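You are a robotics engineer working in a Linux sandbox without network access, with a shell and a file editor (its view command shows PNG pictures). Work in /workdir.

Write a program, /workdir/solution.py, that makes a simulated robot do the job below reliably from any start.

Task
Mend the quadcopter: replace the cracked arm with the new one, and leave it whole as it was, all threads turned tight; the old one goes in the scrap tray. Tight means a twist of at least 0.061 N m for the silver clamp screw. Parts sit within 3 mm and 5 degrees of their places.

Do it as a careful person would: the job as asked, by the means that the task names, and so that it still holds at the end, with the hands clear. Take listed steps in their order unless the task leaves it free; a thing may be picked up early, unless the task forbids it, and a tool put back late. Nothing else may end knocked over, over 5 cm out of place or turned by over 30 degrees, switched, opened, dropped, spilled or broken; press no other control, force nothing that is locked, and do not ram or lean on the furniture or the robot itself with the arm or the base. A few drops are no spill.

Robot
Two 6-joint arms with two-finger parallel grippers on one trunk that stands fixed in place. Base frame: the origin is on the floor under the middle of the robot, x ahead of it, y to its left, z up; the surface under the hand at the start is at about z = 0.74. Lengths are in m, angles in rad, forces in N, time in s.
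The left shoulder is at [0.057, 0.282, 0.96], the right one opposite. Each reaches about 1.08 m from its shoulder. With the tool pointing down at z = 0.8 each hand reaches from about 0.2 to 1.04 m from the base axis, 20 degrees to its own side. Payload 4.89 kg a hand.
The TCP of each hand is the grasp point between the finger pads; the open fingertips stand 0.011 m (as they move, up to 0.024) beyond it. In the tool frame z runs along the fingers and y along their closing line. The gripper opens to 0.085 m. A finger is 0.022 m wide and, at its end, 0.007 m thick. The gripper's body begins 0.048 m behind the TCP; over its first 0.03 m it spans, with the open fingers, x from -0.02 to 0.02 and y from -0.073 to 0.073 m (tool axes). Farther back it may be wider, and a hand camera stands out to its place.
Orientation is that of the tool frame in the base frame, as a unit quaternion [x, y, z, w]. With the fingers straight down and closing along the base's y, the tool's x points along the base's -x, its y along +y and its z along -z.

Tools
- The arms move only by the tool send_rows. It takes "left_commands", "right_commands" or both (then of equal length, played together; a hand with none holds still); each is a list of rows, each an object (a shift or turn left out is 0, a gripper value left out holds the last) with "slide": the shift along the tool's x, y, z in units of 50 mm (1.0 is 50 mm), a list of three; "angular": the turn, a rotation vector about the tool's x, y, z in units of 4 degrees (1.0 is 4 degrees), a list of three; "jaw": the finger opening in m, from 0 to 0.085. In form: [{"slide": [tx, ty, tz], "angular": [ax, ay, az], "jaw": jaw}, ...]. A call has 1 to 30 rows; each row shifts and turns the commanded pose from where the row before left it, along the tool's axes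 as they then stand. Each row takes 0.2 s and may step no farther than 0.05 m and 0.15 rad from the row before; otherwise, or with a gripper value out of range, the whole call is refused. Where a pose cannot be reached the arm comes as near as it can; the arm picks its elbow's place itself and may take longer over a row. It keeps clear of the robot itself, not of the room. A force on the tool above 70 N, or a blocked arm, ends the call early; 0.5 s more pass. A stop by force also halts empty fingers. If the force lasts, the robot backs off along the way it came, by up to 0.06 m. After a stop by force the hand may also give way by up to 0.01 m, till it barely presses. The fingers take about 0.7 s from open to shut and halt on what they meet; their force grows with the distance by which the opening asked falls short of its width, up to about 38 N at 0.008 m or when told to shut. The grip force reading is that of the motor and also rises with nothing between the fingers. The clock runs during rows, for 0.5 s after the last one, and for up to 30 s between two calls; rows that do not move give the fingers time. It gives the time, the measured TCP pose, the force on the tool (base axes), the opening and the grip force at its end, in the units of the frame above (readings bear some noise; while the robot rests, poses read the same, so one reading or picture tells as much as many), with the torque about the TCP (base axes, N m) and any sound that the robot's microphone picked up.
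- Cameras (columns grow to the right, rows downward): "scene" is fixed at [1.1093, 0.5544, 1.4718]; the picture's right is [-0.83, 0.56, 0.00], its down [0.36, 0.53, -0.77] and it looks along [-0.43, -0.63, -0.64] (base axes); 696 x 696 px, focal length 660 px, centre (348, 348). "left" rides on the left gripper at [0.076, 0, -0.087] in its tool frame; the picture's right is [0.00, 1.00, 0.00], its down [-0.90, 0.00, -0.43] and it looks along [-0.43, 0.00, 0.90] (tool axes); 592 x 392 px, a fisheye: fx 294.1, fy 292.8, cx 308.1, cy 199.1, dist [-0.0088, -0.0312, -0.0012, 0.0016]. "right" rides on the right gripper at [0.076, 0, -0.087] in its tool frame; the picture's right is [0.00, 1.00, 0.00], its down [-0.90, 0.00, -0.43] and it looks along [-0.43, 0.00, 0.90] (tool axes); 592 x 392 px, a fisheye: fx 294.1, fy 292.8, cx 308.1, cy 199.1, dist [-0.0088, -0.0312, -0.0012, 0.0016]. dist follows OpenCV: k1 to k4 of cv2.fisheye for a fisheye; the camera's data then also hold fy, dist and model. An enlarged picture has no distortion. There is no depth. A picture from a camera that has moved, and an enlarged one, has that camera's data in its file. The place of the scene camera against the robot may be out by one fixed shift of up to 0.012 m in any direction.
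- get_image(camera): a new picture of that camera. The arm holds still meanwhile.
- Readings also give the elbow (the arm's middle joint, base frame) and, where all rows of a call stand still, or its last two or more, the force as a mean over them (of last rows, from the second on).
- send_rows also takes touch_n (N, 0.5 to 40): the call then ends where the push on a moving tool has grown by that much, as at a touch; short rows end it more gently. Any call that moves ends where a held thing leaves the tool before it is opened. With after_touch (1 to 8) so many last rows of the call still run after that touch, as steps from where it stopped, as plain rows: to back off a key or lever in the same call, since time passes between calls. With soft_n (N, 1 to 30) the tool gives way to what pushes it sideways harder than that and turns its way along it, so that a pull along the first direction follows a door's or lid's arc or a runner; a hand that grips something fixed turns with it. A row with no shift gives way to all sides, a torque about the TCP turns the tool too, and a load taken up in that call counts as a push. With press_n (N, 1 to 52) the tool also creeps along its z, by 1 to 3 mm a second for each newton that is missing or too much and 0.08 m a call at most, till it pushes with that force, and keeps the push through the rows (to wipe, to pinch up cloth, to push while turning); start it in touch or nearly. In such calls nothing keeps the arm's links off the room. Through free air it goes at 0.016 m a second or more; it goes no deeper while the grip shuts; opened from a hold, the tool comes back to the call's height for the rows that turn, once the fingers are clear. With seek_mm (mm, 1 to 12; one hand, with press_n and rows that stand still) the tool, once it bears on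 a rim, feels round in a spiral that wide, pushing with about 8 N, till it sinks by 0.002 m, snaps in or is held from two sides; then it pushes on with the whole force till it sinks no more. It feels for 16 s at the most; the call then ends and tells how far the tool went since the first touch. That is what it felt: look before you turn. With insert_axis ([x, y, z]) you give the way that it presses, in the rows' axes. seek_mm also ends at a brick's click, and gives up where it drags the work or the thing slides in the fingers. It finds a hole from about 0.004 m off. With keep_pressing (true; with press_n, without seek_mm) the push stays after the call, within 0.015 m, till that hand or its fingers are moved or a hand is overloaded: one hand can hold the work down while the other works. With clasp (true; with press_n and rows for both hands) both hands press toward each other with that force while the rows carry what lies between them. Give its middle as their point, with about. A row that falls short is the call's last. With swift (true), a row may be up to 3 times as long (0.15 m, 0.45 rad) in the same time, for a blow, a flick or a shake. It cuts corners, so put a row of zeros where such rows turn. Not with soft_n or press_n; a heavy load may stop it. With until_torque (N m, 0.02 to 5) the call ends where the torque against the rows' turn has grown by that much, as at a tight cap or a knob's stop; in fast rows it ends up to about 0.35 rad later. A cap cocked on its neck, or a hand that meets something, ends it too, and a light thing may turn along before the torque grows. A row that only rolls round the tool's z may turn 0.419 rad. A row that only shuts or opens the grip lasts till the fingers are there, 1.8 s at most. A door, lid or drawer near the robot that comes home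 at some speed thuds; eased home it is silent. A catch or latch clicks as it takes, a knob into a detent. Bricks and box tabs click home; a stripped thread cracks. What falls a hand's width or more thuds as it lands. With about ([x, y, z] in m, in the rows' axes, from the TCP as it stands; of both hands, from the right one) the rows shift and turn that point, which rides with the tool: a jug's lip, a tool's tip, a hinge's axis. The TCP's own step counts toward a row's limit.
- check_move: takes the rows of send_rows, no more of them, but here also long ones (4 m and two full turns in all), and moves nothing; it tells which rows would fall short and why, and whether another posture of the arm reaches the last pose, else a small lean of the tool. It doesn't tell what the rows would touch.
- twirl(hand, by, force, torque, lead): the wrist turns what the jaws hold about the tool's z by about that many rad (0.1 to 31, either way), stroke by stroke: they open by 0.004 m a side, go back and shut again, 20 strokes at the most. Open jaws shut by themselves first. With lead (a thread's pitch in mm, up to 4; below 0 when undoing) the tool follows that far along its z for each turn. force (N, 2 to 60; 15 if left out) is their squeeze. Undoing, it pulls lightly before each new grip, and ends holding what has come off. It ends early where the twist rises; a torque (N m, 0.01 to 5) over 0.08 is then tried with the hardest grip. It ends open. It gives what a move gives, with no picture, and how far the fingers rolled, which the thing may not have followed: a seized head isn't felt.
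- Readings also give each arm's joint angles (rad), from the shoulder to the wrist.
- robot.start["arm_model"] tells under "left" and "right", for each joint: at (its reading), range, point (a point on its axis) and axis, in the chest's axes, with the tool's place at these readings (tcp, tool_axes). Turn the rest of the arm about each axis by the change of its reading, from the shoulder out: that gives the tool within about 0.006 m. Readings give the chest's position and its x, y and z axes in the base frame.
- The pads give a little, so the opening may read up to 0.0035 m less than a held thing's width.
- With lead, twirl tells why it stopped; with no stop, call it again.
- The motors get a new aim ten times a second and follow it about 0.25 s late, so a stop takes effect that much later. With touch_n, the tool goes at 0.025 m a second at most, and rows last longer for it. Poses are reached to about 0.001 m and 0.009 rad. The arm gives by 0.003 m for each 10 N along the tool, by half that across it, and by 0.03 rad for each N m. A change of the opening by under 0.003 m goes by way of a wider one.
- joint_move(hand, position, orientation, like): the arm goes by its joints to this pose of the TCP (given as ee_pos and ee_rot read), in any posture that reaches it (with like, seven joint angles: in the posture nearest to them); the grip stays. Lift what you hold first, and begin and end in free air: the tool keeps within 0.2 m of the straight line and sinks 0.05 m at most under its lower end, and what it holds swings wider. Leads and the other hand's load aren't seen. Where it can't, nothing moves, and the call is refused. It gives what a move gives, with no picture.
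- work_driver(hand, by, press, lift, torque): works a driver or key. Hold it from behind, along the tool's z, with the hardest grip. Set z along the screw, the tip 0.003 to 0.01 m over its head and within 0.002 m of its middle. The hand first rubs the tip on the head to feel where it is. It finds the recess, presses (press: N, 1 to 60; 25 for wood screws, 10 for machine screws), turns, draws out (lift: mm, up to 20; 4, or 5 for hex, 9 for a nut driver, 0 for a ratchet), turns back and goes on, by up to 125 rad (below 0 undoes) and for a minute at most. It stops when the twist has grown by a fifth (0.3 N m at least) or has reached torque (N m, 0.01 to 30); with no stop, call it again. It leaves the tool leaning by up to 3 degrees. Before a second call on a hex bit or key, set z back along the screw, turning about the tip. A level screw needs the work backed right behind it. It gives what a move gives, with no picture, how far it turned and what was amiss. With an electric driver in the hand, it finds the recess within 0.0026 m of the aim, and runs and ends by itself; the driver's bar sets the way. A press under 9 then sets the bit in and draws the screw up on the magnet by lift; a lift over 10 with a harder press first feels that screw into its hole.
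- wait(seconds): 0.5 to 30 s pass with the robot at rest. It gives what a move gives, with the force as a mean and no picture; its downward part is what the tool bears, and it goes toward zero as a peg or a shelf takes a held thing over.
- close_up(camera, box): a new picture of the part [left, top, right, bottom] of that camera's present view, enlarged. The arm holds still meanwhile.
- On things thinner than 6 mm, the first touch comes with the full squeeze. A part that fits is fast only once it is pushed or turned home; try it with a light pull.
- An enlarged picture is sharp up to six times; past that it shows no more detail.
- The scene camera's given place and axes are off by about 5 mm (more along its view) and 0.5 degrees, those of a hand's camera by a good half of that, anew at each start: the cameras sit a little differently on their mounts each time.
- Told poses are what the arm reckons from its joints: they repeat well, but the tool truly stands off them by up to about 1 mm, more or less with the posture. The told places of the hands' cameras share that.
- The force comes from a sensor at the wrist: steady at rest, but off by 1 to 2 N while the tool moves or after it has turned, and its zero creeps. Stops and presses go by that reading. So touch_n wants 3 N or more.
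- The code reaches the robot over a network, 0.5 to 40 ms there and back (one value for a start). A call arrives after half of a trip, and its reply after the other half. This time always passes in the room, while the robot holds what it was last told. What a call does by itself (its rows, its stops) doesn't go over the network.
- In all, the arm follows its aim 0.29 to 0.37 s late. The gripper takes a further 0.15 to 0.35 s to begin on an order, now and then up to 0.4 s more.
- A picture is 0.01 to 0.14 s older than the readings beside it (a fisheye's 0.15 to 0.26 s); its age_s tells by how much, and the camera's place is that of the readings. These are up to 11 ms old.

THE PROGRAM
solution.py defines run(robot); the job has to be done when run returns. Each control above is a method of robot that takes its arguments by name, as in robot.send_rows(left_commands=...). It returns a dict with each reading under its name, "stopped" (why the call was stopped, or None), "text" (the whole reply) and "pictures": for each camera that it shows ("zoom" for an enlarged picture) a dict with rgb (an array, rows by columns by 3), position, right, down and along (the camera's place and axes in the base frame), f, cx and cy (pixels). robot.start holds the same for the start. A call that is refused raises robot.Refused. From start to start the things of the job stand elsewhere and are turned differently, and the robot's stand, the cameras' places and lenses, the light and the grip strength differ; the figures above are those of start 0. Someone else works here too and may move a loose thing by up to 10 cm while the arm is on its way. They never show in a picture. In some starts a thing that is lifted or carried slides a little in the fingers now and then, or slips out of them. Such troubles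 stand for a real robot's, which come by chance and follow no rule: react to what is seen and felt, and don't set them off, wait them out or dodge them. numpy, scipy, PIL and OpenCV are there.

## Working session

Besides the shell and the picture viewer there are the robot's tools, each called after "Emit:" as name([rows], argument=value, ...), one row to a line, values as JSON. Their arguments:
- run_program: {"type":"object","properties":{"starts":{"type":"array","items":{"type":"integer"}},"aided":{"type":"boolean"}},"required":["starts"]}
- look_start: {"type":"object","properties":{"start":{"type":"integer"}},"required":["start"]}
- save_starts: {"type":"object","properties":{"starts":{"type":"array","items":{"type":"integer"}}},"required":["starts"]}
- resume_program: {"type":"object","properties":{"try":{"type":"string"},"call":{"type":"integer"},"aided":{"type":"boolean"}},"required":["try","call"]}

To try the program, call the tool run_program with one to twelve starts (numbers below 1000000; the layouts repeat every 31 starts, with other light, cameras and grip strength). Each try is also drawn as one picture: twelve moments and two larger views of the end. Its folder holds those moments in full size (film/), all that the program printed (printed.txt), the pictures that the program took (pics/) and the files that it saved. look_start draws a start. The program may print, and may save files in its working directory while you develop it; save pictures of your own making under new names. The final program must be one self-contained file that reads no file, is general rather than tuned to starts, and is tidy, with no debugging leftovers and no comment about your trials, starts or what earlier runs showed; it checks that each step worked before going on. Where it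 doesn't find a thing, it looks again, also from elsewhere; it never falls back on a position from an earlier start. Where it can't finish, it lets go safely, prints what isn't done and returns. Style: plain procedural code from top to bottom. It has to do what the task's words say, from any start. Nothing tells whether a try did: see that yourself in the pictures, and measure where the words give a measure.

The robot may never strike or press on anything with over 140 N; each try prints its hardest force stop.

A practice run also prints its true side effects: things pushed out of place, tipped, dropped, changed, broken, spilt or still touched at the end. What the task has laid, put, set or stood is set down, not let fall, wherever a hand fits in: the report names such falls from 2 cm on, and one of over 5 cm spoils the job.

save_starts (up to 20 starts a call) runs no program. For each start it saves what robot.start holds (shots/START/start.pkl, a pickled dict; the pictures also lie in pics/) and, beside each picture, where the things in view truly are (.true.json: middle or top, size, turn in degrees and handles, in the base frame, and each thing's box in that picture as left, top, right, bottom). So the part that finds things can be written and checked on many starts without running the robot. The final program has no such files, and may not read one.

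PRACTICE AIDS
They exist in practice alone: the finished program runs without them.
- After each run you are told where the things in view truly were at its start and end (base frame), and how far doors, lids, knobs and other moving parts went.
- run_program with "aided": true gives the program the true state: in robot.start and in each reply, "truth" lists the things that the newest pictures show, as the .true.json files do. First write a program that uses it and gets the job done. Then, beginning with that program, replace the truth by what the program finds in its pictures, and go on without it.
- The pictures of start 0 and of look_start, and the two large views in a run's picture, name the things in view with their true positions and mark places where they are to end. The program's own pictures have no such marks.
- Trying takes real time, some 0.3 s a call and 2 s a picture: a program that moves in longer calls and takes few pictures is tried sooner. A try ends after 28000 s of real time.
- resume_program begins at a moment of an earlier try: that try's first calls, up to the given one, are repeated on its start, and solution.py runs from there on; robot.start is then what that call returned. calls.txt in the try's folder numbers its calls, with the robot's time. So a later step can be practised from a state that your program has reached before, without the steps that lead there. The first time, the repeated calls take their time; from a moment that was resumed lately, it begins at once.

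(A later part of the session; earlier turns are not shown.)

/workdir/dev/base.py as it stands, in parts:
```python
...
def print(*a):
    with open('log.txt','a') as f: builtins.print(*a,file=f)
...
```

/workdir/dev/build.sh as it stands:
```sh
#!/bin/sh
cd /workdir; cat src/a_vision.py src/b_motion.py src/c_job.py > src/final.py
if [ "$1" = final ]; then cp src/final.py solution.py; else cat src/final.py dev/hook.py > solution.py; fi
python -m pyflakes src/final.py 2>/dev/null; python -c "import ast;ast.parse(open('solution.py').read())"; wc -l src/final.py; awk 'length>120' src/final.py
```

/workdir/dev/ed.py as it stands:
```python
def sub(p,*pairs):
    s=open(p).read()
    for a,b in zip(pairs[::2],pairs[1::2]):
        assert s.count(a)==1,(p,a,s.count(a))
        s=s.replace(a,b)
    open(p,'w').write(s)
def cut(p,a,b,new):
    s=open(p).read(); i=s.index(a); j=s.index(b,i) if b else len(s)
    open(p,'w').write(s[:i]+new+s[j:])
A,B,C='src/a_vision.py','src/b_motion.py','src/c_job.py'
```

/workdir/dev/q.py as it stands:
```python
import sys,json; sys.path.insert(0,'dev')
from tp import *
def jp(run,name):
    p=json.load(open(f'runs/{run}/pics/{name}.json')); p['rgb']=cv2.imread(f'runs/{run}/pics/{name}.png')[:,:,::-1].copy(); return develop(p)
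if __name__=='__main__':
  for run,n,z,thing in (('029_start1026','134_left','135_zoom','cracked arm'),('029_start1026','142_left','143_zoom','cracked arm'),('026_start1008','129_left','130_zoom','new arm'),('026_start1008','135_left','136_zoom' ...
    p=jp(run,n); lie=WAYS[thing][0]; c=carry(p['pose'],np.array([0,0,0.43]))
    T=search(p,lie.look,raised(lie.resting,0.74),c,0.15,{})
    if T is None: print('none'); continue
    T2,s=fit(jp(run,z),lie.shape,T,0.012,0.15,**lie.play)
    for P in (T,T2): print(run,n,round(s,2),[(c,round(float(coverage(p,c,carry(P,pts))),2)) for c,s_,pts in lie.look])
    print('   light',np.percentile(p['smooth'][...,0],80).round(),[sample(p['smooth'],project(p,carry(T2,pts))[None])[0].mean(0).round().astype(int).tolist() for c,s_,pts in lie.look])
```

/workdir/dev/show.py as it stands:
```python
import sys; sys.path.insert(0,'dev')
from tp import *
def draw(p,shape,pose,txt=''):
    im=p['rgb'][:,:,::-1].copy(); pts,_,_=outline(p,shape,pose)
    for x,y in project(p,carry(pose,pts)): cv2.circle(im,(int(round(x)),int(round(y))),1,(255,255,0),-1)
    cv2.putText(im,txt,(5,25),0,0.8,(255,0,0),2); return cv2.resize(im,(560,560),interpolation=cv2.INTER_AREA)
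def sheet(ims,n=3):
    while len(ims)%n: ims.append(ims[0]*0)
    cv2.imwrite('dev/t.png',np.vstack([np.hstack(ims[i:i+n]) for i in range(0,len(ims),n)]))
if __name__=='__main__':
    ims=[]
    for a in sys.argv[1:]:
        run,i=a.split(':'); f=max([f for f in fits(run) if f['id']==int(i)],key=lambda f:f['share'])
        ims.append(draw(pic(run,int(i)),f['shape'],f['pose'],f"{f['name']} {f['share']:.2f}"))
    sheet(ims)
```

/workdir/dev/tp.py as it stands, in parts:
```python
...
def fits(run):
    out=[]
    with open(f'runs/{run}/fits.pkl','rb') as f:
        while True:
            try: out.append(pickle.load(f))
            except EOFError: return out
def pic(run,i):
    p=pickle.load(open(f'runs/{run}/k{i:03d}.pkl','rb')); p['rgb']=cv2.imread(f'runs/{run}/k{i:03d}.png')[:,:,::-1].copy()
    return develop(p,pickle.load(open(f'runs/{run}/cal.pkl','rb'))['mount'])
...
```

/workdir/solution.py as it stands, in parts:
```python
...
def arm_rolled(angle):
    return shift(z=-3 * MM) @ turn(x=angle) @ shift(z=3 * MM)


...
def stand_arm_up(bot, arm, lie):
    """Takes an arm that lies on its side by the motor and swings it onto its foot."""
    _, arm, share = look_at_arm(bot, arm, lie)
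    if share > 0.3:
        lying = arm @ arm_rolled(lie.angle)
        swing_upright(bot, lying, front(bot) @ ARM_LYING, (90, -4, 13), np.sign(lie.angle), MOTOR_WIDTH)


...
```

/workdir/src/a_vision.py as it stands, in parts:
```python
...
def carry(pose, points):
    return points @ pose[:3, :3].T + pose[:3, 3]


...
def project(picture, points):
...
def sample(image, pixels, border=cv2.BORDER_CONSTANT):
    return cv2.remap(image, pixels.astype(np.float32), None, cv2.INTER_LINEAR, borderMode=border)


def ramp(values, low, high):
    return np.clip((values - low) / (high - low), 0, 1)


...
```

```bash
cd /workdir; python - <<'E'
import sys; sys.path.insert(0,'dev')
from ed import *
sub(C,'lying = arm @ arm_rolled(lie.angle)','lying = arm @ arm_rolled(np.clip(lie.angle, -1.6, 1.6))')
E
dev/build.sh; (echo "SEED=1"; cat dev/exp4.py) >> solution.py
```

```text
1201 src/final.py
```

Emit:
run_program(starts=[90,66,95,96,97,98,99,100,101,102,103,104], aided=true)

```text
start 90: the program ran to its end; ended at 1694 s after 910 calls; force stops 0; side effects: none; picture: runs/031_start90/film.png
truly, at the start (base frame, m): new arm middle [0.703, 0.002, 0.761], turned -1.0 degrees; red arm clamp middle [0.859, 0.09, 0.769], turned 180.0 degrees; silver clamp screw middle [0.872, 0.09, 0.766], turned -135.0 degrees; silver clamp screw middle [0.846, 0.09, 0.766], turned -135.0 degrees; cracked arm middle [0.818, 0.09, 0.772], turned 180.0 degrees; scrap tray top [0.796, -0.154, 0.744], turned -142.0 degrees; scrap tray middle [0.796, -0.154, 0.755], turned -142.0 degrees
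truly, at the end (base frame, m): new arm middle [0.667, 0.076, 0.752], turned -16.0 degrees; red arm clamp middle [0.86, 0.161, 0.751], turned 179.0 degrees; silver clamp screw middle [0.872, 0.161, 0.759], turned 24.0 degrees; silver clamp screw middle [0.846, 0.162, 0.759], turned 44.0 degrees; cracked arm middle [0.792, -0.155, 0.765], turned 38.0 degrees; scrap tray top [0.796, -0.154, 0.744], turned -142.0 degrees; long-range quadcopter middle [0.929, 0.09, 0.778], turned -136.0 degrees; scrap tray middle [0.796, -0.154, 0.755], turned -142.0 degrees; leaflet middle [1.064, -0.14, 0.873], turned -134.0 degrees; yellow hex driver middle [1.081, 0.227, 0.815], turned -135.0 degrees
Stopped, as the new arm does not sit in its place. Not done: fit the new arm, put the clamp back, tighten the screws.

start 66: the program ran to its end; ended at 686 s after 309 calls; force stops 0; side effects: none; picture: runs/031_start66/film.png
truly, at the start (base frame, m): new arm middle [0.684, -0.041, 0.761], turned 3.0 degrees; red arm clamp middle [0.859, 0.09, 0.769], turned 180.0 degrees; silver clamp screw middle [0.872, 0.09, 0.766], turned -135.0 degrees; silver clamp screw middle [0.846, 0.09, 0.766], turned -135.0 degrees; cracked arm middle [0.818, 0.09, 0.772], turned 180.0 degrees; scrap tray top [0.776, -0.145, 0.744], turned -139.0 degrees; scrap tray middle [0.776, -0.145, 0.755], turned -139.0 degrees; yellow hex driver middle [1.081, 0.227, 0.815], turned -135.0 degrees; long-range quadcopter middle [0.928, 0.09, 0.778], turned -135.0 degrees
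truly, at the end (base frame, m): new arm middle [0.819, 0.088, 0.772], turned -179.0 degrees; red arm clamp middle [0.859, 0.089, 0.769], turned -179.0 degrees; silver clamp screw middle [0.873, 0.089, 0.766], turned 32.0 degrees; silver clamp screw middle [0.847, 0.089, 0.766], turned 27.0 degrees; cracked arm middle [0.777, -0.148, 0.765], turned 41.0 degrees; scrap tray top [0.776, -0.145, 0.744], turned -139.0 degrees; long-range quadcopter middle [0.929, 0.09, 0.778], turned -134.0 degrees; yellow hex driver middle [1.081, 0.227, 0.815], turned -135.0 degrees; scrap tray middle [0.776, -0.145, 0.755], turned -139.0 degrees; leaflet middle [1.097, -0.134, 0.873], turned -133.0 degrees
The new arm is fitted, both screws are tight and the cracked arm lies in the tray.

start 95: the program ran to its end; ended at 782 s after 381 calls; force stops 0; side effects: none; picture: runs/031_start95/film.png
truly, at the start (base frame, m): new arm middle [0.732, -0.048, 0.766], turned -134.0 degrees; red arm clamp middle [0.859, 0.09, 0.769], turned 180.0 degrees; silver clamp screw middle [0.872, 0.09, 0.766], turned -135.0 degrees; silver clamp screw middle [0.846, 0.09, 0.766], turned -135.0 degrees; cracked arm middle [0.818, 0.09, 0.772], turned 180.0 degrees; scrap tray top [0.762, -0.162, 0.744], turned -136.0 degrees; scrap tray middle [0.762, -0.162, 0.755], turned -136.0 degrees; long-range quadcopter middle [0.928, 0.09, 0.778], turned -135.0 degrees; yellow hex driver middle [1.081, 0.227, 0.815], turned -135.0 degrees
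truly, at the end (base frame, m): new arm middle [0.819, 0.089, 0.772], turned 180.0 degrees; red arm clamp middle [0.86, 0.089, 0.769], turned 180.0 degrees; silver clamp screw middle [0.873, 0.089, 0.766], turned 5.0 degrees; silver clamp screw middle [0.847, 0.089, 0.766], turned 2.0 degrees; cracked arm middle [0.768, -0.172, 0.756], turned 44.0 degrees; scrap tray top [0.766, -0.159, 0.744], turned -135.0 degrees; long-range quadcopter middle [0.929, 0.089, 0.778], turned -135.0 degrees; yellow hex driver middle [1.081, 0.227, 0.815], turned -135.0 degrees; scrap tray middle [0.766, -0.159, 0.755], turned -135.0 degrees; leaflet middle [1.071, -0.132, 0.873], turned -135.0 degrees
The new arm is fitted, both screws are tight and the cracked arm lies in the tray.

start 96: the program ran to its end; ended at 593 s after 278 calls; force stops 0; side effects: none; picture: runs/031_start96/film.png
truly, at the start (base frame, m): new arm middle [0.603, -0.125, 0.761], turned 72.0 degrees; red arm clamp middle [0.859, 0.019, 0.769], turned 180.0 degrees; silver clamp screw middle [0.872, 0.019, 0.766], turned -135.0 degrees; silver clamp screw middle [0.846, 0.019, 0.766], turned -135.0 degrees; cracked arm middle [0.818, 0.019, 0.772], turned 180.0 degrees; scrap tray top [0.796, -0.206, 0.744], turned -130.0 degrees
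truly, at the end (base frame, m): new arm middle [0.819, 0.02, 0.772], turned 179.0 degrees; red arm clamp middle [0.859, 0.02, 0.769], turned 179.0 degrees; silver clamp screw middle [0.872, 0.02, 0.766], turned 13.0 degrees; silver clamp screw middle [0.846, 0.02, 0.766], turned 11.0 degrees; cracked arm middle [0.786, -0.196, 0.756], turned 48.0 degrees; scrap tray top [0.796, -0.206, 0.744], turned -130.0 degrees; long-range quadcopter middle [0.928, 0.019, 0.778], turned -136.0 degrees; yellow hex driver middle [1.08, 0.157, 0.815], turned -135.0 degrees; scrap tray middle [0.796, -0.206, 0.755], turned -130.0 degrees; leaflet middle [1.083, -0.185, 0.873], turned -135.0 degrees
The new arm is fitted, both screws are tight and the cracked arm lies in the tray.

start 97: the program ran to its end; ended at 529 s after 241 calls; force stops 0; side effects: none; picture: runs/031_start97/film.png
truly, at the start (base frame, m): new arm middle [0.684, -0.041, 0.761], turned 3.0 degrees; red arm clamp middle [0.859, 0.09, 0.769], turned 180.0 degrees; silver clamp screw middle [0.872, 0.09, 0.766], turned -135.0 degrees; silver clamp screw middle [0.846, 0.09, 0.766], turned -135.0 degrees; cracked arm middle [0.818, 0.09, 0.772], turned 180.0 degrees; scrap tray top [0.776, -0.145, 0.744], turned -139.0 degrees; scrap tray middle [0.776, -0.145, 0.755], turned -139.0 degrees
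truly, at the end (base frame, m): new arm middle [0.819, 0.092, 0.772], turned 178.0 degrees; red arm clamp middle [0.86, 0.091, 0.769], turned 178.0 degrees; silver clamp screw middle [0.873, 0.091, 0.766], turned 24.0 degrees; silver clamp screw middle [0.847, 0.091, 0.766], turned 19.0 degrees; cracked arm middle [0.768, -0.137, 0.756], turned 41.0 degrees; scrap tray top [0.776, -0.145, 0.744], turned -139.0 degrees; long-range quadcopter middle [0.929, 0.09, 0.778], turned -136.0 degrees; yellow hex driver middle [1.081, 0.227, 0.815], turned -135.0 degrees; scrap tray middle [0.776, -0.145, 0.755], turned -139.0 degrees; leaflet middle [1.097, -0.134, 0.873], turned -133.0 degrees
The new arm is fitted, both screws are tight and the cracked arm lies in the tray.

start 98: the program ran to its end; ended at 599 s after 282 calls; force stops 0; side effects: none; picture: runs/031_start98/film.png
truly, at the start (base frame, m): new arm middle [0.638, -0.054, 0.761], turned -176.0 degrees; red arm clamp middle [0.859, 0.019, 0.769], turned 180.0 degrees; silver clamp screw middle [0.872, 0.019, 0.766], turned -135.0 degrees; cracked arm middle [0.818, 0.019, 0.772], turned 180.0 degrees; scrap tray top [0.771, -0.216, 0.744], turned -151.0 degrees; scrap tray middle [0.771, -0.216, 0.755], turned -151.0 degrees
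truly, at the end (base frame, m): new arm middle [0.819, 0.018, 0.772], turned -179.0 degrees; red arm clamp middle [0.859, 0.018, 0.769], turned -179.0 degrees; silver clamp screw middle [0.873, 0.018, 0.766], turned 10.0 degrees; silver clamp screw middle [0.847, 0.018, 0.766], turned 4.0 degrees; cracked arm middle [0.773, -0.225, 0.756], turned 24.0 degrees; scrap tray top [0.771, -0.216, 0.744], turned -151.0 degrees; long-range quadcopter middle [0.929, 0.019, 0.778], turned -134.0 degrees; yellow hex driver middle [1.08, 0.157, 0.815], turned -135.0 degrees; scrap tray middle [0.771, -0.216, 0.755], turned -151.0 degrees; leaflet middle [1.133, -0.148, 0.873], turned -131.0 degrees
The new arm is fitted, both screws are tight and the cracked arm lies in the tray.

start 99: the program ran to its end; ended at 681 s after 327 calls; force stops 0; side effects: none; picture: runs/031_start99/film.png
truly, at the start (base frame, m): new arm middle [0.638, 0.006, 0.761], turned -51.0 degrees; red arm clamp middle [0.895, 0.125, 0.769], turned 180.0 degrees; silver clamp screw middle [0.908, 0.125, 0.766], turned -135.0 degrees; silver clamp screw middle [0.882, 0.125, 0.766], turned -135.0 degrees; cracked arm middle [0.854, 0.125, 0.772], turned 180.0 degrees; scrap tray top [0.777, -0.119, 0.744], turned -121.0 degrees; scrap tray middle [0.777, -0.119, 0.755], turned -121.0 degrees
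truly, at the end (base frame, m): new arm middle [0.854, 0.126, 0.772], turned -180.0 degrees; red arm clamp middle [0.895, 0.126, 0.769], turned -180.0 degrees; silver clamp screw middle [0.908, 0.126, 0.766], turned 18.0 degrees; silver clamp screw middle [0.882, 0.126, 0.766], turned 15.0 degrees; cracked arm middle [0.765, -0.112, 0.756], turned 67.0 degrees; scrap tray top [0.777, -0.119, 0.744], turned -121.0 degrees; long-range quadcopter middle [0.964, 0.125, 0.778], turned -136.0 degrees; yellow hex driver middle [1.116, 0.263, 0.815], turned -135.0 degrees; scrap tray middle [0.777, -0.119, 0.755], turned -121.0 degrees; leaflet middle [1.148, -0.077, 0.873], turned -133.0 degrees
The new arm is fitted, both screws are tight and the cracked arm lies in the tray.

start 100: the program ran to its end; ended at 360 s after 176 calls; force stops 1, the hardest at 70 N; side effects: none; picture: runs/031_start100/film.png
truly, at the start (base frame, m): new arm middle [0.623, -0.002, 0.761], turned -114.0 degrees; red arm clamp middle [0.824, 0.054, 0.769], turned 180.0 degrees; silver clamp screw middle [0.837, 0.054, 0.766], turned -135.0 degrees; silver clamp screw middle [0.811, 0.054, 0.766], turned -135.0 degrees; cracked arm middle [0.783, 0.054, 0.772], turned 180.0 degrees; scrap tray top [0.76, -0.175, 0.744], turned 26.0 degrees; scrap tray middle [0.76, -0.175, 0.755], turned 26.0 degrees
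truly, at the end (base frame, m): new arm middle [0.632, -0.005, 0.761], turned -108.0 degrees; red arm clamp middle [0.825, 0.125, 0.751], turned 179.0 degrees; cracked arm middle [0.766, -0.187, 0.755], turned 26.0 degrees; scrap tray top [0.761, -0.175, 0.744], turned 26.0 degrees; scrap tray middle [0.761, -0.175, 0.755], turned 26.0 degrees; long-range quadcopter middle [0.893, 0.054, 0.778], turned -135.0 degrees
Stopped, as the hand met something (stopped in row 11 (left hand): the force on the tool passed its limit at 70 N (the readings are from after the stop); the commanded pose is now the measured one). Not done: fit the new arm, put the clamp back, tighten the screws.

start 101: the program ran to its end; ended at 666 s after 321 calls; force stops 0; side effects: none; picture: runs/031_start101/film.png
truly, at the start (base frame, m): new arm middle [0.629, -0.016, 0.761], turned 120.0 degrees; red arm clamp middle [0.824, 0.054, 0.769], turned 180.0 degrees; silver clamp screw middle [0.837, 0.054, 0.766], turned -135.0 degrees; silver clamp screw middle [0.811, 0.054, 0.766], turned -135.0 degrees; cracked arm middle [0.783, 0.054, 0.772], turned 180.0 degrees; scrap tray top [0.793, -0.19, 0.744], turned -135.0 degrees; scrap tray middle [0.793, -0.19, 0.755], turned -135.0 degrees
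truly, at the end (base frame, m): new arm middle [0.783, 0.056, 0.772], turned 178.0 degrees; red arm clamp middle [0.824, 0.055, 0.769], turned 178.0 degrees; silver clamp screw middle [0.837, 0.055, 0.766], turned 1.0 degrees; silver clamp screw middle [0.811, 0.055, 0.766], turned -2.0 degrees; cracked arm middle [0.784, -0.184, 0.756], turned 45.0 degrees; scrap tray top [0.793, -0.191, 0.744], turned -135.0 degrees; long-range quadcopter middle [0.893, 0.054, 0.778], turned -136.0 degrees; yellow hex driver middle [1.045, 0.192, 0.815], turned -135.0 degrees; scrap tray middle [0.793, -0.191, 0.755], turned -135.0 degrees; leaflet middle [1.036, -0.192, 0.873], turned -136.0 degrees
The new arm is fitted, both screws are tight and the cracked arm lies in the tray.

start 102: the program ran to its end; ended at 512 s after 235 calls; force stops 0; side effects: none; picture: runs/031_start102/film.png
truly, at the start (base frame, m): new arm middle [0.635, -0.092, 0.761], turned 142.0 degrees; red arm clamp middle [0.644, 0.071, 0.769], turned -135.0 degrees; silver clamp screw middle [0.653, 0.08, 0.766], turned -90.0 degrees; silver clamp screw middle [0.635, 0.062, 0.766], turned -90.0 degrees; cracked arm middle [0.615, 0.042, 0.772], turned -135.0 degrees; scrap tray top [0.767, -0.132, 0.744], turned -89.0 degrees; yellow hex driver middle [0.703, 0.325, 0.815], turned -90.0 degrees; long-range quadcopter middle [0.693, 0.12, 0.778], turned -90.0 degrees; scrap tray middle [0.767, -0.132, 0.755], turned -89.0 degrees
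truly, at the end (base frame, m): new arm middle [0.614, 0.043, 0.772], turned -136.0 degrees; red arm clamp middle [0.643, 0.072, 0.769], turned -136.0 degrees; silver clamp screw middle [0.653, 0.081, 0.766], turned 86.0 degrees; silver clamp screw middle [0.634, 0.063, 0.766], turned 79.0 degrees; cracked arm middle [0.766, -0.131, 0.765], turned -88.0 degrees; scrap tray top [0.767, -0.132, 0.744], turned -89.0 degrees; long-range quadcopter middle [0.693, 0.12, 0.778], turned -91.0 degrees; yellow hex driver middle [0.703, 0.325, 0.815], turned -90.0 degrees; scrap tray middle [0.767, -0.132, 0.755], turned -89.0 degrees; leaflet middle [0.954, 0.12, 0.873], turned -88.0 degrees
The new arm is fitted, both screws are tight and the cracked arm lies in the tray.

start 103: the program ran to its end; ended at 683 s after 345 calls; force stops 0; side effects: none; picture: runs/031_start103/film.png
truly, at the start (base frame, m): new arm middle [0.65, -0.105, 0.766], turned 71.0 degrees; red arm clamp middle [0.644, 0.071, 0.769], turned -135.0 degrees; silver clamp screw middle [0.653, 0.08, 0.766], turned -90.0 degrees; silver clamp screw middle [0.635, 0.062, 0.766], turned -90.0 degrees; cracked arm middle [0.615, 0.042, 0.772], turned -135.0 degrees; scrap tray top [0.784, -0.132, 0.744], turned -93.0 degrees; yellow hex driver middle [0.703, 0.325, 0.815], turned -90.0 degrees; scrap tray middle [0.784, -0.132, 0.755], turned -93.0 degrees; long-range quadcopter middle [0.693, 0.12, 0.778], turned -90.0 degrees
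truly, at the end (base frame, m): new arm middle [0.614, 0.044, 0.772], turned -136.0 degrees; red arm clamp middle [0.644, 0.072, 0.769], turned -136.0 degrees; silver clamp screw middle [0.653, 0.081, 0.766], turned 58.0 degrees; silver clamp screw middle [0.634, 0.063, 0.766], turned 61.0 degrees; cracked arm middle [0.783, -0.131, 0.765], turned -93.0 degrees; scrap tray top [0.784, -0.132, 0.744], turned -93.0 degrees; long-range quadcopter middle [0.693, 0.12, 0.778], turned -91.0 degrees; yellow hex driver middle [0.703, 0.325, 0.815], turned -90.0 degrees; scrap tray middle [0.784, -0.132, 0.755], turned -93.0 degrees; leaflet middle [0.963, 0.131, 0.873], turned -88.0 degrees
The new arm is fitted, both screws are tight and the cracked arm lies in the tray.

start 104: the program ran to its end; ended at 662 s after 330 calls; force stops 0; side effects: none; picture: runs/031_start104/film.png
truly, at the start (base frame, m): new arm middle [0.514, -0.175, 0.761], turned -171.0 degrees; red arm clamp middle [0.594, 0.121, 0.769], turned -135.0 degrees; silver clamp screw middle [0.603, 0.13, 0.766], turned -90.0 degrees; silver clamp screw middle [0.585, 0.112, 0.766], turned -90.0 degrees; cracked arm middle [0.565, 0.092, 0.772], turned -135.0 degrees; scrap tray top [0.734, -0.09, 0.744], turned -90.0 degrees; yellow hex driver middle [0.653, 0.375, 0.815], turned -90.0 degrees; long-range quadcopter middle [0.643, 0.17, 0.778], turned -90.0 degrees; scrap tray middle [0.734, -0.09, 0.755], turned -90.0 degrees; leaflet middle [0.907, 0.174, 0.873], turned -88.0 degrees
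truly, at the end (base frame, m): new arm middle [0.564, 0.093, 0.772], turned -135.0 degrees; red arm clamp middle [0.593, 0.122, 0.769], turned -136.0 degrees; silver clamp screw middle [0.603, 0.131, 0.766], turned 56.0 degrees; silver clamp screw middle [0.584, 0.113, 0.766], turned 61.0 degrees; cracked arm middle [0.722, -0.092, 0.756], turned -90.0 degrees; scrap tray top [0.734, -0.09, 0.744], turned -90.0 degrees; long-range quadcopter middle [0.643, 0.17, 0.778], turned -91.0 degrees; yellow hex driver middle [0.653, 0.375, 0.815], turned -90.0 degrees; scrap tray middle [0.734, -0.09, 0.755], turned -90.0 degrees; leaflet middle [0.907, 0.174, 0.873], turned -88.0 degrees
The new arm is fitted, both screws are tight and the cracked arm lies in the tray.
```

```bash
cd /workdir; tail -32 runs/031_start100/log.txt | sed 's/ red\[.*//; s/ERR.*//' | cut -c1-190; echo; grep -n "FORCED" runs/031_start90/log.txt; awk '/^[0-9]/{n=$1} /FORCED PIVOT fit/{on=1} on&&(/survey.snap/||/=> /||/set_jaw/||/left the tool/||/look_at_arm.zoom/){sub(/ red\[.*/,""); sub(/ t [0-9.]+ p/,""); sub(/ F .* w /," w "); print substr($0,1,110); if(/look_at_arm.zoom/){getline; print substr($0,1,30)}}' runs/031_start90/log.txt | head -70
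```

```text
   search cracked arm180 [727 -194 753] yaw 28 like 0.48
159 locate/survey/travel t 331.7 p [584.6 72.2 1068.8] F [-0.9 0.1 -1.1] Tz -0.01 w 16.8 g 0.0 j6 0.002  
160 locate/survey/snap PIC left TRUTH new[623 -2 761]/-114/6
   search new arm0 [636 36 753] yaw -112 like 0.89
   search new arm48 [638 36 753] yaw -112 like 0.88
   search new arm-48 [638 35 753] yaw -116 like 0.93
   search new arm0 [630 39 774] yaw -108 like 0.83
161 fit_new_arm/locate/zoom PIC left TRUTH new[623 -2 761]/-114/6
   fit ARM-48 share 0.56 moved [-0.8 -2.7 -4.3] [0.2 2.0 4.0] at [635.5 36.6 748.6] 
   fit ARM-48 share 0.50 moved [1.6 8.3 4.6] [0.3 0.4 3.3] at [615.0 -12.0 760.2] 
162 fit_new_arm/locate/zoom PIC left TRUTH new[623 -2 761]/-114/6
   fit ARM share 0.87 moved [-1.0 1.2 -1.3] [-0.1 -3.1 -1.7] at [637.2 36.1 751.6] 
   fit ARM share 0.69 moved [1.4 0.6 2.5] [0.2 0.4 -0.7] at [615.5 -12.7 758.1] 
163 fit_new_arm/locate/zoom PIC left TRUTH new[623 -2 761]/-114/6
   fit ARM48 share 0.65 moved [-0.3 -0.6 -0.8] [-1.1 -4.7 -2.2] at [637.2 36.6 752.2] 
   fit ARM48 share 0.57 moved [0.1 -5.4 -3.2] [0.1 -0.9 -0.4] at [614.6 -12.7 752.5] 
164 pick_arm/look_at_arm/travel t 340.1 p [609.8 -26.9 859.6] F [-1.2 1.6 -2.2] Tz 0.01 w 23.6 g 0.0 j6 -1.524  
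165 pick_arm/look_at_arm/zoom PIC left TRUTH new[623 -2 761]/-114/6
   fit ARM share 0.90 moved [-0.4 1.8 -2.2] [0.6 -1.5 0.1] at [638.9 35.4 749.4] 
   fit ARM share 0.57 moved [-0.0 -2.0 -1.0] [0.0 2.1 0.1] at [617.4 -14.1 756.3] 
166 fit_new_arm/pick_arm t 341.8 p [624.9 5.4 843.8] F [-1.4 0.5 -2.3] Tz 0.01 w 23.6 g 0.0 j6 -1.588  
167 fit_new_arm/pick_arm t 344.3 p [623.4 1.0 808.7] F [0.3 0.2 0.3] Tz 0.0 w 23.6 g 0.1 j6 -1.581 {'touch_n': 8} 
168 pick_arm/measure/zoom PIC left TRUTH new[623 -2 761]/-114/6
   fit ARM share 0.93 moved [0.4 0.2 -0.6] [-0.3 0.9 0.0] at [639.0 34.9 748.9] 
169 fit_new_arm/pick_arm/arrive t 345.8 p [623.5 -0.5 803.8] F [-0.3 0.1 0.3] Tz 0.0 w 23.6 g 0.1 j6 -1.571  
170 fit_new_arm/pick_arm/arrive t 347.1 p [622.8 -1.4 803.8] F [-0.2 0.9 0.5] Tz 0.02 w 23.6 g 0.0 j6 -1.569  
171 fit_new_arm/pick_arm/arrive t 348.4 p [623.3 -0.0 803.6] F [-0.4 0.1 -0.1] Tz -0.01 w 23.6 g 0.1 j6 -1.573  
172 fit_new_arm/pick_arm/lower t 352.5 p [621.0 -4.0 768.1] F [0.3 0.6 -0.2] Tz 0.01 w 23.6 g 0.1 j6 -1.564 {'touch_n': 3} 
173 fit_new_arm/pick_arm/set_jaw t 353.8 p [621.6 -4.5 767.4] F [0.3 0.6 -0.3] Tz 0.02 w 15.9 g 39.7 j6 -1.564  
174 fit_new_arm/pick_arm/lifts_freely t 355.3 p [621.6 -4.5 767.5] F [0.4 0.5 -0.1] Tz 0.01 w 15.9 g 39.8 j6 -1.564  
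175 fit_new_arm/pick_arm/lifts_freely t 357.8 p [621.3 -4.7 778.1] F [0.3 0.4 0.3] Tz -0.02 w 0.0 g 32.0 j6 -1.564  ['stops so far: 1, the hardest at 70 N', 'stopped in row 11 (left hand): t
176 let_go/rise t 360.1 p [621.9 -4.5 939.8] F [0.5 0.9 -0.1] Tz -0.01 w 0.0 g 32.1 j6 -1.564  ['stops so far: 1, the hardest at 70 N']

141:   FORCED PIVOT scrap_cracked_arm -0.0008 [0]
275:   FORCED PIVOT fit_new_arm -0.0008 [52]
175 locate/survey/snap PIC left TRUTH new[699 89 761]/-174/52
177 locate/survey/snap PIC left TRUTH new[699 89 761]/-174/52
182 pick_arm/look_at_arm/zoom PIC left TRUTH new[699 89 761]/-174/52
   fit ARM48 share 0.73 moved 
190 fit_new_arm/pick_arm/set_jaw [704.1 81.3 771.7] w 7.3 g 43.1 j6 -2.744  
   => lifts_freely True 
   => pick_arm [-35.5 0.3 -14.1] [0.4 0.3 0.2] 
196 fit_new_arm/lay_down/carry_arm [658.7 92.1 815.1] w 0.0 g 34.4 j6 -0.321  ['stopped in row 8 (left hand): 
199 locate/survey/snap PIC left TRUTH new[653 130 752]/-136/92
203 pick_arm/look_at_arm/zoom PIC left TRUTH new[653 130 752]/-136/92
   fit ARM93 share 0.43 moved 
211 fit_new_arm/pick_arm/set_jaw [664.5 126.8 767.7] w 7.3 g 42.8 j6 -2.147  
   => lifts_freely True 
   => pick_arm [-35.5 0.0 -13.3] [0.3 0.1 0.1] 
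220 lay_down/release/set_jaw [651.4 95.1 771.1] w 16.7 g 0.1 j6 -0.002  
223 locate/survey/snap PIC left TRUTH new[655 82 752]/-18/92
229 locate/survey/snap PIC left TRUTH new[655 82 752]/-18/92
234 locate/survey/snap PIC left TRUTH new[655 82 752]/-18/92
236 locate/survey/snap PIC left TRUTH new[655 82 752]/-18/92
241 locate/survey/snap PIC left TRUTH new[655 82 752]/-18/92
243 locate/survey/snap PIC left TRUTH new[655 82 752]/-18/92
249 locate/survey/snap PIC left TRUTH new[655 82 752]/-18/92
254 locate/survey/snap PIC left TRUTH new[655 82 752]/-18/92
256 locate/survey/snap PIC left TRUTH new[655 82 752]/-18/92
261 locate/survey/snap PIC left TRUTH new[655 82 752]/-18/92
263 locate/survey/snap PIC left TRUTH new[655 82 752]/-18/92
265 locate/survey/snap PIC left TRUTH new[655 82 752]/-18/92
270 locate/survey/snap PIC left TRUTH new[655 82 752]/-18/92
275 locate/survey/snap PIC left TRUTH new[655 82 752]/-18/92
277 locate/survey/snap PIC left TRUTH new[655 82 752]/-18/92
282 locate/survey/snap PIC left TRUTH new[655 82 752]/-18/92
284 locate/survey/snap PIC left TRUTH new[655 82 752]/-18/92
289 stand_arm_up/look_at_arm/zoom PIC left TRUTH new[655 82 752]/-18/92
   fit ARM48 share 0.32 moved 
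295 swing_upright/take/set_jaw [698.3 63.1 792.4] w 0.0 g 32.1 j6 1.546  ['stopped in row 1 (left hand): the h
296 swing_upright/release/set_jaw [698.3 63.1 792.6] w 9.9 g 0.0 j6 1.546  
299 locate/survey/snap PIC left TRUTH new[661 79 752]/-16/92
301 locate/survey/snap PIC left TRUTH new[661 79 752]/-16/92
307 locate/survey/snap PIC left TRUTH new[661 79 752]/-16/92
309 locate/survey/snap PIC left TRUTH new[661 79 752]/-16/92
311 locate/survey/snap PIC left TRUTH new[661 79 752]/-16/92
316 locate/survey/snap PIC left TRUTH new[661 79 752]/-16/92
318 locate/survey/snap PIC left TRUTH new[661 79 752]/-16/92
323 locate/survey/snap PIC left TRUTH new[661 79 752]/-16/92
325 locate/survey/snap PIC left TRUTH new[661 79 752]/-16/92
331 locate/survey/snap PIC left TRUTH new[661 79 752]/-16/92
333 locate/survey/snap PIC left TRUTH new[661 79 752]/-16/92
335 locate/survey/snap PIC left TRUTH new[661 79 752]/-16/92
340 locate/survey/snap PIC left TRUTH new[661 79 752]/-16/92
342 locate/survey/snap PIC left TRUTH new[661 79 752]/-16/92
347 locate/survey/snap PIC left TRUTH new[661 79 752]/-16/92
349 locate/survey/snap PIC left TRUTH new[661 79 752]/-16/92
351 locate/survey/snap PIC left TRUTH new[661 79 752]/-16/92
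357 locate/survey/snap PIC left TRUTH new[661 79 752]/-16/92
362 locate/survey/snap PIC left TRUTH new[661 79 752]/-16/92
364 locate/survey/snap PIC left TRUTH new[661 79 752]/-16/92
366 locate/survey/snap PIC left TRUTH new[661 79 752]/-16/92
368 locate/survey/snap PIC left TRUTH new[661 79 752]/-16/92
370 locate/survey/snap PIC left TRUTH new[661 79 752]/-16/92
375 stand_arm_up/look_at_arm/zoom PIC left TRUTH new[661 79 752]/-16/92
   fit ARM48 share 0.29 moved 
377 locate/survey/snap PIC left TRUTH new[661 79 752]/-16/92
379 locate/survey/snap PIC left TRUTH new[661 79 752]/-16/92
385 locate/survey/snap PIC left TRUTH new[661 79 752]/-16/92
387 locate/survey/snap PIC left TRUTH new[661 79 752]/-16/92
389 locate/survey/snap PIC left TRUTH new[661 79 752]/-16/92
394 locate/survey/snap PIC left TRUTH new[661 79 752]/-16/92
396 locate/survey/snap PIC left TRUTH new[661 79 752]/-16/92
401 locate/survey/snap PIC left TRUTH new[661 79 752]/-16/92
403 locate/survey/snap PIC left TRUTH new[661 79 752]/-16/92
```

```bash
cd /workdir; grep -rh -o "stopped in row [0-9]* ([a-z ]*): the force on the tool passed.*" runs/*/printed.txt runs/*/log.txt | sed 's/row [0-9]*/row N/' | cut -c1-330 | sort | uniq -c | sort -rn | head; grep -l "stops so far" runs/*/log.txt runs/*/printed.txt; for f in $(grep -l "stops so far" runs/*/log.txt); do grep -m1 -B1 "stops so far" $f | cut -c1-200; done; cat runs/031_start100/calls.txt | tail -5; ls runs/031_start100 | grep -v "^k"
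```

```text
      2 stopped in row N (left hand): the force on the tool passed its limit at 70']
      1 stopped in row N (left hand): the force on the tool passed its limit at 70 N (the readings are from after the stop); the commanded pose is now the measured one). Not done: fit the new arm, put the clamp back, tighten the screws.
      1 stopped in row N (left hand): the force on the tool passed its limit at 70 N (the readings are from after the stop); the commanded pose is now the measured one)
runs/012_start15/log.txt
runs/012_start25/log.txt
runs/020_start63/log.txt
runs/031_start100/log.txt
103 travel_near/travel t 174.3 p [324.1 227.6 304.3] F [0.1 1.0 -1.5] Tz -0.04 w 24.4 g 0.2 j6 -2.412  ['the left upper arm leant on something, up to 60 N', 'hardest press of base, trunk or arm so far
104 travel_near/travel t 175.6 p [326.2 227.7 221.9] F [0.2 1.5 -0.5] Tz -0.02 w 24.4 g 0.0 j6 -2.414  ['the left upper arm leant on something, up to 31 N', 'hardest press of base, trunk or arm so far
90 zoom PIC left TRUTH new[296 99 12]/64/92 red[789 18 769]/-179/0 sil[802 18 766]/-134/0 cra[748 18 772]/-179/0
91 travel_near/travel t 141.4 p [315.4 134.1 719.1] F [-3.3 -5.6 -4.0] Tz -0.26 w 26.4 g 0.0 j6 1.613  ['stops so far: 1, the hardest at 70 N', 'stopped in row 15 (left hand): the force on the tool pa
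214 scrap_cracked_arm/lay_in_tray/carry_arm t 398.2 p [659.9 89.3 817.9] F [-2.6 0.1 -2.0] Tz 0.29 w 16.1 g 25.7 j6 0.927  
215 scrap_cracked_arm/lay_in_tray/carry_arm t 401.6 p [744.1 -111.0 824.9] F [-3.0 -0.1 -2.9] Tz 0.4 w 16.1 g 25.9 j6 1.337  ['the left forearm leant on something, up to 47 N', 'stops so far: 1', 'sto
174 fit_new_arm/pick_arm/lifts_freely t 355.3 p [621.6 -4.5 767.5] F [0.4 0.5 -0.1] Tz 0.01 w 15.9 g 39.8 j6 -1.564  
175 fit_new_arm/pick_arm/lifts_freely t 357.8 p [621.3 -4.7 778.1] F [0.3 0.4 0.3] Tz -0.02 w 0.0 g 32.0 j6 -1.564  ['stops so far: 1, the hardest at 70 N', 'stopped in row 11 (left hand): the force o
172 352.5 s send_rows
173 353.8 s send_rows
174 355.3 s send_rows
175 357.8 s send_rows
176 360.1 s send_rows
cal.pkl
calls.txt
film
film.png
fits.pkl
log.txt
pics
printed.txt
solution.py
```

```bash
cd /workdir; sed -n '/^223 /,/^227 /p' runs/031_start90/log.txt | sed 's/ red\[.*//; s/ERR.*//' | cut -c1-150; rm -f dev/t.png; python dev/show.py 031_start90:224 031_start90:225 031_start90:226 031_start100:168
```

```text
223 locate/survey/snap PIC left TRUTH new[655 82 752]/-18/92
   search new arm48 [616 106 753] yaw -20 like 0.38
   search new arm-48 [835 -4 753] yaw -24 like 0.32
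   search new arm0 [871 49 774] yaw 12 like 0.15
224 fit_new_arm/locate/zoom PIC left TRUTH new[655 82 752]/-18/92
   fit ARM48 share 0.31 moved [1.8 -4.3 -3.5] [0.1 -2.9 2.3] at [615.9 101.5 749.1] 
   fit ARM48 share 0.28 moved [-3.8 -6.4 1.5] [-0.2 0.9 2.3] at [669.1 84.6 757.0] 
225 fit_new_arm/locate/zoom PIC left TRUTH new[655 82 752]/-18/92
   fit ARM-48 share 0.32 moved [-10.3 3.5 0.2] [-0.2 -0.9 -2.1] at [827.1 3.6 752.3] 
   fit ARM-48 share 0.26 moved [13.8 6.8 0.7] [0.1 0.7 -2.2] at [872.4 -18.6 755.3] 
226 fit_new_arm/locate/zoom PIC left TRUTH new[655 82 752]/-18/92
   fit ARM share 0.17 moved [-2.1 -13.1 -1.0] [-0.1 1.2 1.8] at [871.4 36.2 772.8] 
   fit ARM share 0.12 moved [-0.0 -2.7 -1.2] [0.4 -1.2 3.9] at [922.6 63.2 766.0] 
227 fit_new_arm/locate/likely_places PIC scene TRUTH new[655 82 752]/-18/92
```

View /workdir/dev/t.png

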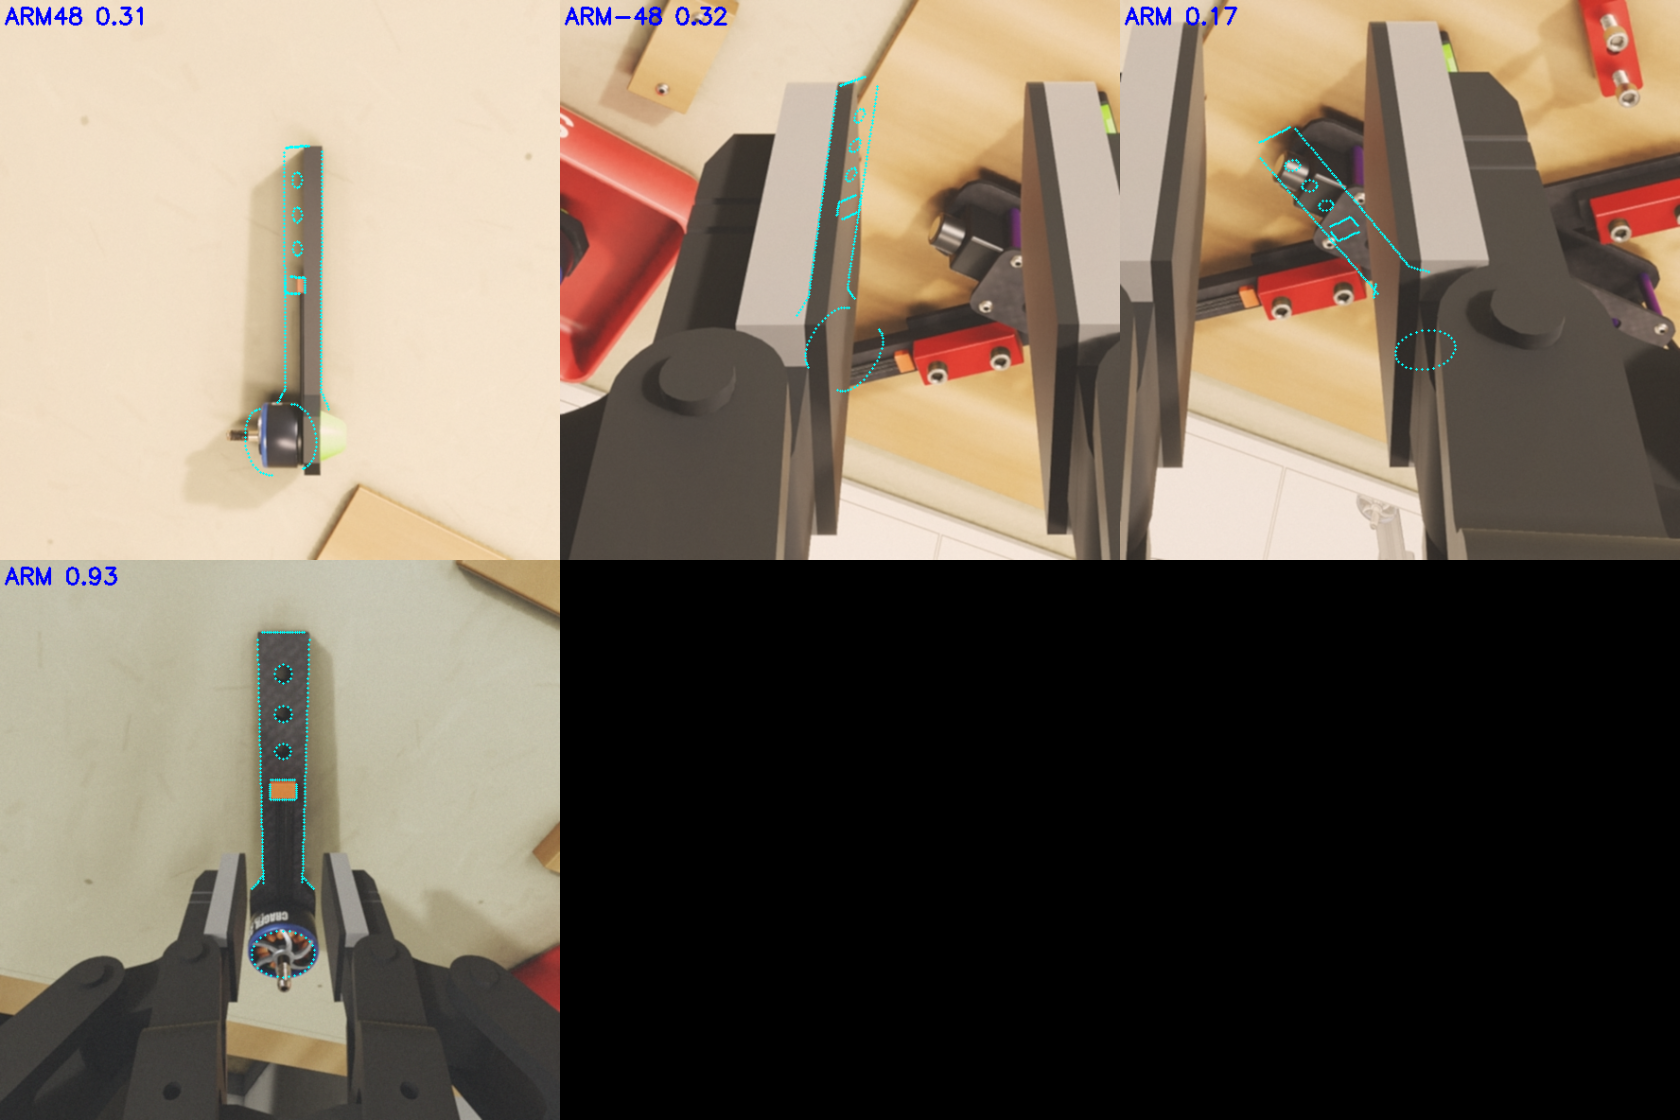

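```bash
cd /workdir; cat > dev/g9.py <<'E'
import sys; sys.path.insert(0,'dev')
from q import *
def feats(p):
    r,g,b=np.moveaxis(p['smooth'],-1,0); return (g-np.maximum(r,b))/(g+15),(g-b)/(g+15),r,g,b
def green(p,v):
    a,c,r,g,b=feats(p)
    if v=='now': return ramp(a,.04,.14)*ramp(c,.15,.3)
    if v=='loose': return ramp(a,-.02,.07)*ramp(c,.15,.3)
    w=np.percentile(p['smooth'],80,axis=(0,1)); r=r*w[1]/w[0]
    return ramp((g-np.maximum(r,b))/(g+15),.04,.14)*ramp(c,.15,.3)
V=('now','loose','wb')
run='031_start90'
for i in (223,224,229,289):
    p=pic(run,i); f=max([f for f in fits(run) if f['id']==224],key=lambda f:f['share']); px=project(p,carry(f['pose'],np.array([[x,y,0] for x in np.arange(.08,.1,.001) for y in np.arange(0,.03,.001)])))[None]
    s=sample(green(p,'wb'),px)[0]; k=np.argsort(-s)[:60]
    print(i,sample(p['smooth'],px)[0][k].mean(0).round(),np.percentile(p['smooth'],80,axis=(0,1)).round(),[round(float(sample(green(p,v),px)[0][k].mean()),2) for v in V])
rows=[]
for r in sorted(glob.glob('runs/0*')):
    if int(r[5:8])<17: continue
    names=[f.split('/')[-1][:-4] for f in sorted(glob.glob(r+'/pics/*_left.png'))]
    for n in names[::-1]:
        p=jp(r[5:],n)
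        if p['pose'][2,3]>1.05: rows.append((r[5:],n,[int((green(p,v)>0.35).sum()) for v in V],np.percentile(p['smooth'],80,axis=(0,1)).round().tolist())); break
print(len(rows),np.percentile([r[2] for r in rows],[0,5,50,90,100],axis=0))
for k in (1,2):
    for r in sorted(rows,key=lambda r:-r[2][k])[:4]: print(r)
print(np.percentile([r[3][1]/r[3][0] for r in rows],[0,5,50,95,100]))
E
python dev/g9.py
```

```text
223 [212. 224. 142.] [241. 221. 198.] [0.13, 0.78, 0.85]
224 [209. 216. 152.] [243. 226. 202.] [0.05, 0.45, 0.44]
229 [214. 225. 144.] [237. 217. 195.] [0.1, 0.71, 0.81]
289 [188. 193. 145.] [224. 208. 186.] [0.0, 0.28, 0.29]
143 [[  32.    89.    67. ]
 [ 106.2  119.4  111. ]
 [ 345.   398.   356. ]
 [ 470.8  555.4  495. ]
 [ 681.  6802.   742. ]]
('030_start86', '250_left', [409, 6802, 331], [168.0, 195.0, 187.0])
('030_start91', '214_left', [146, 1362, 114], [180.0, 202.0, 193.0])
('020_start62', '196_left', [681, 729, 694], [187.0, 184.0, 161.0])
('030_start90', '801_left', [538, 729, 742], [231.0, 213.0, 193.0])
('030_start90', '801_left', [538, 729, 742], [231.0, 213.0, 193.0])
('020_start62', '196_left', [681, 729, 694], [187.0, 184.0, 161.0])
('024_start74', '189_left', [612, 666, 590], [185.0, 191.0, 178.0])
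('021_start19', '101_left', [534, 609, 581], [215.0, 203.0, 177.0])
[0.91071429 0.93210849 0.97235023 1.03050453 1.16071429]
```

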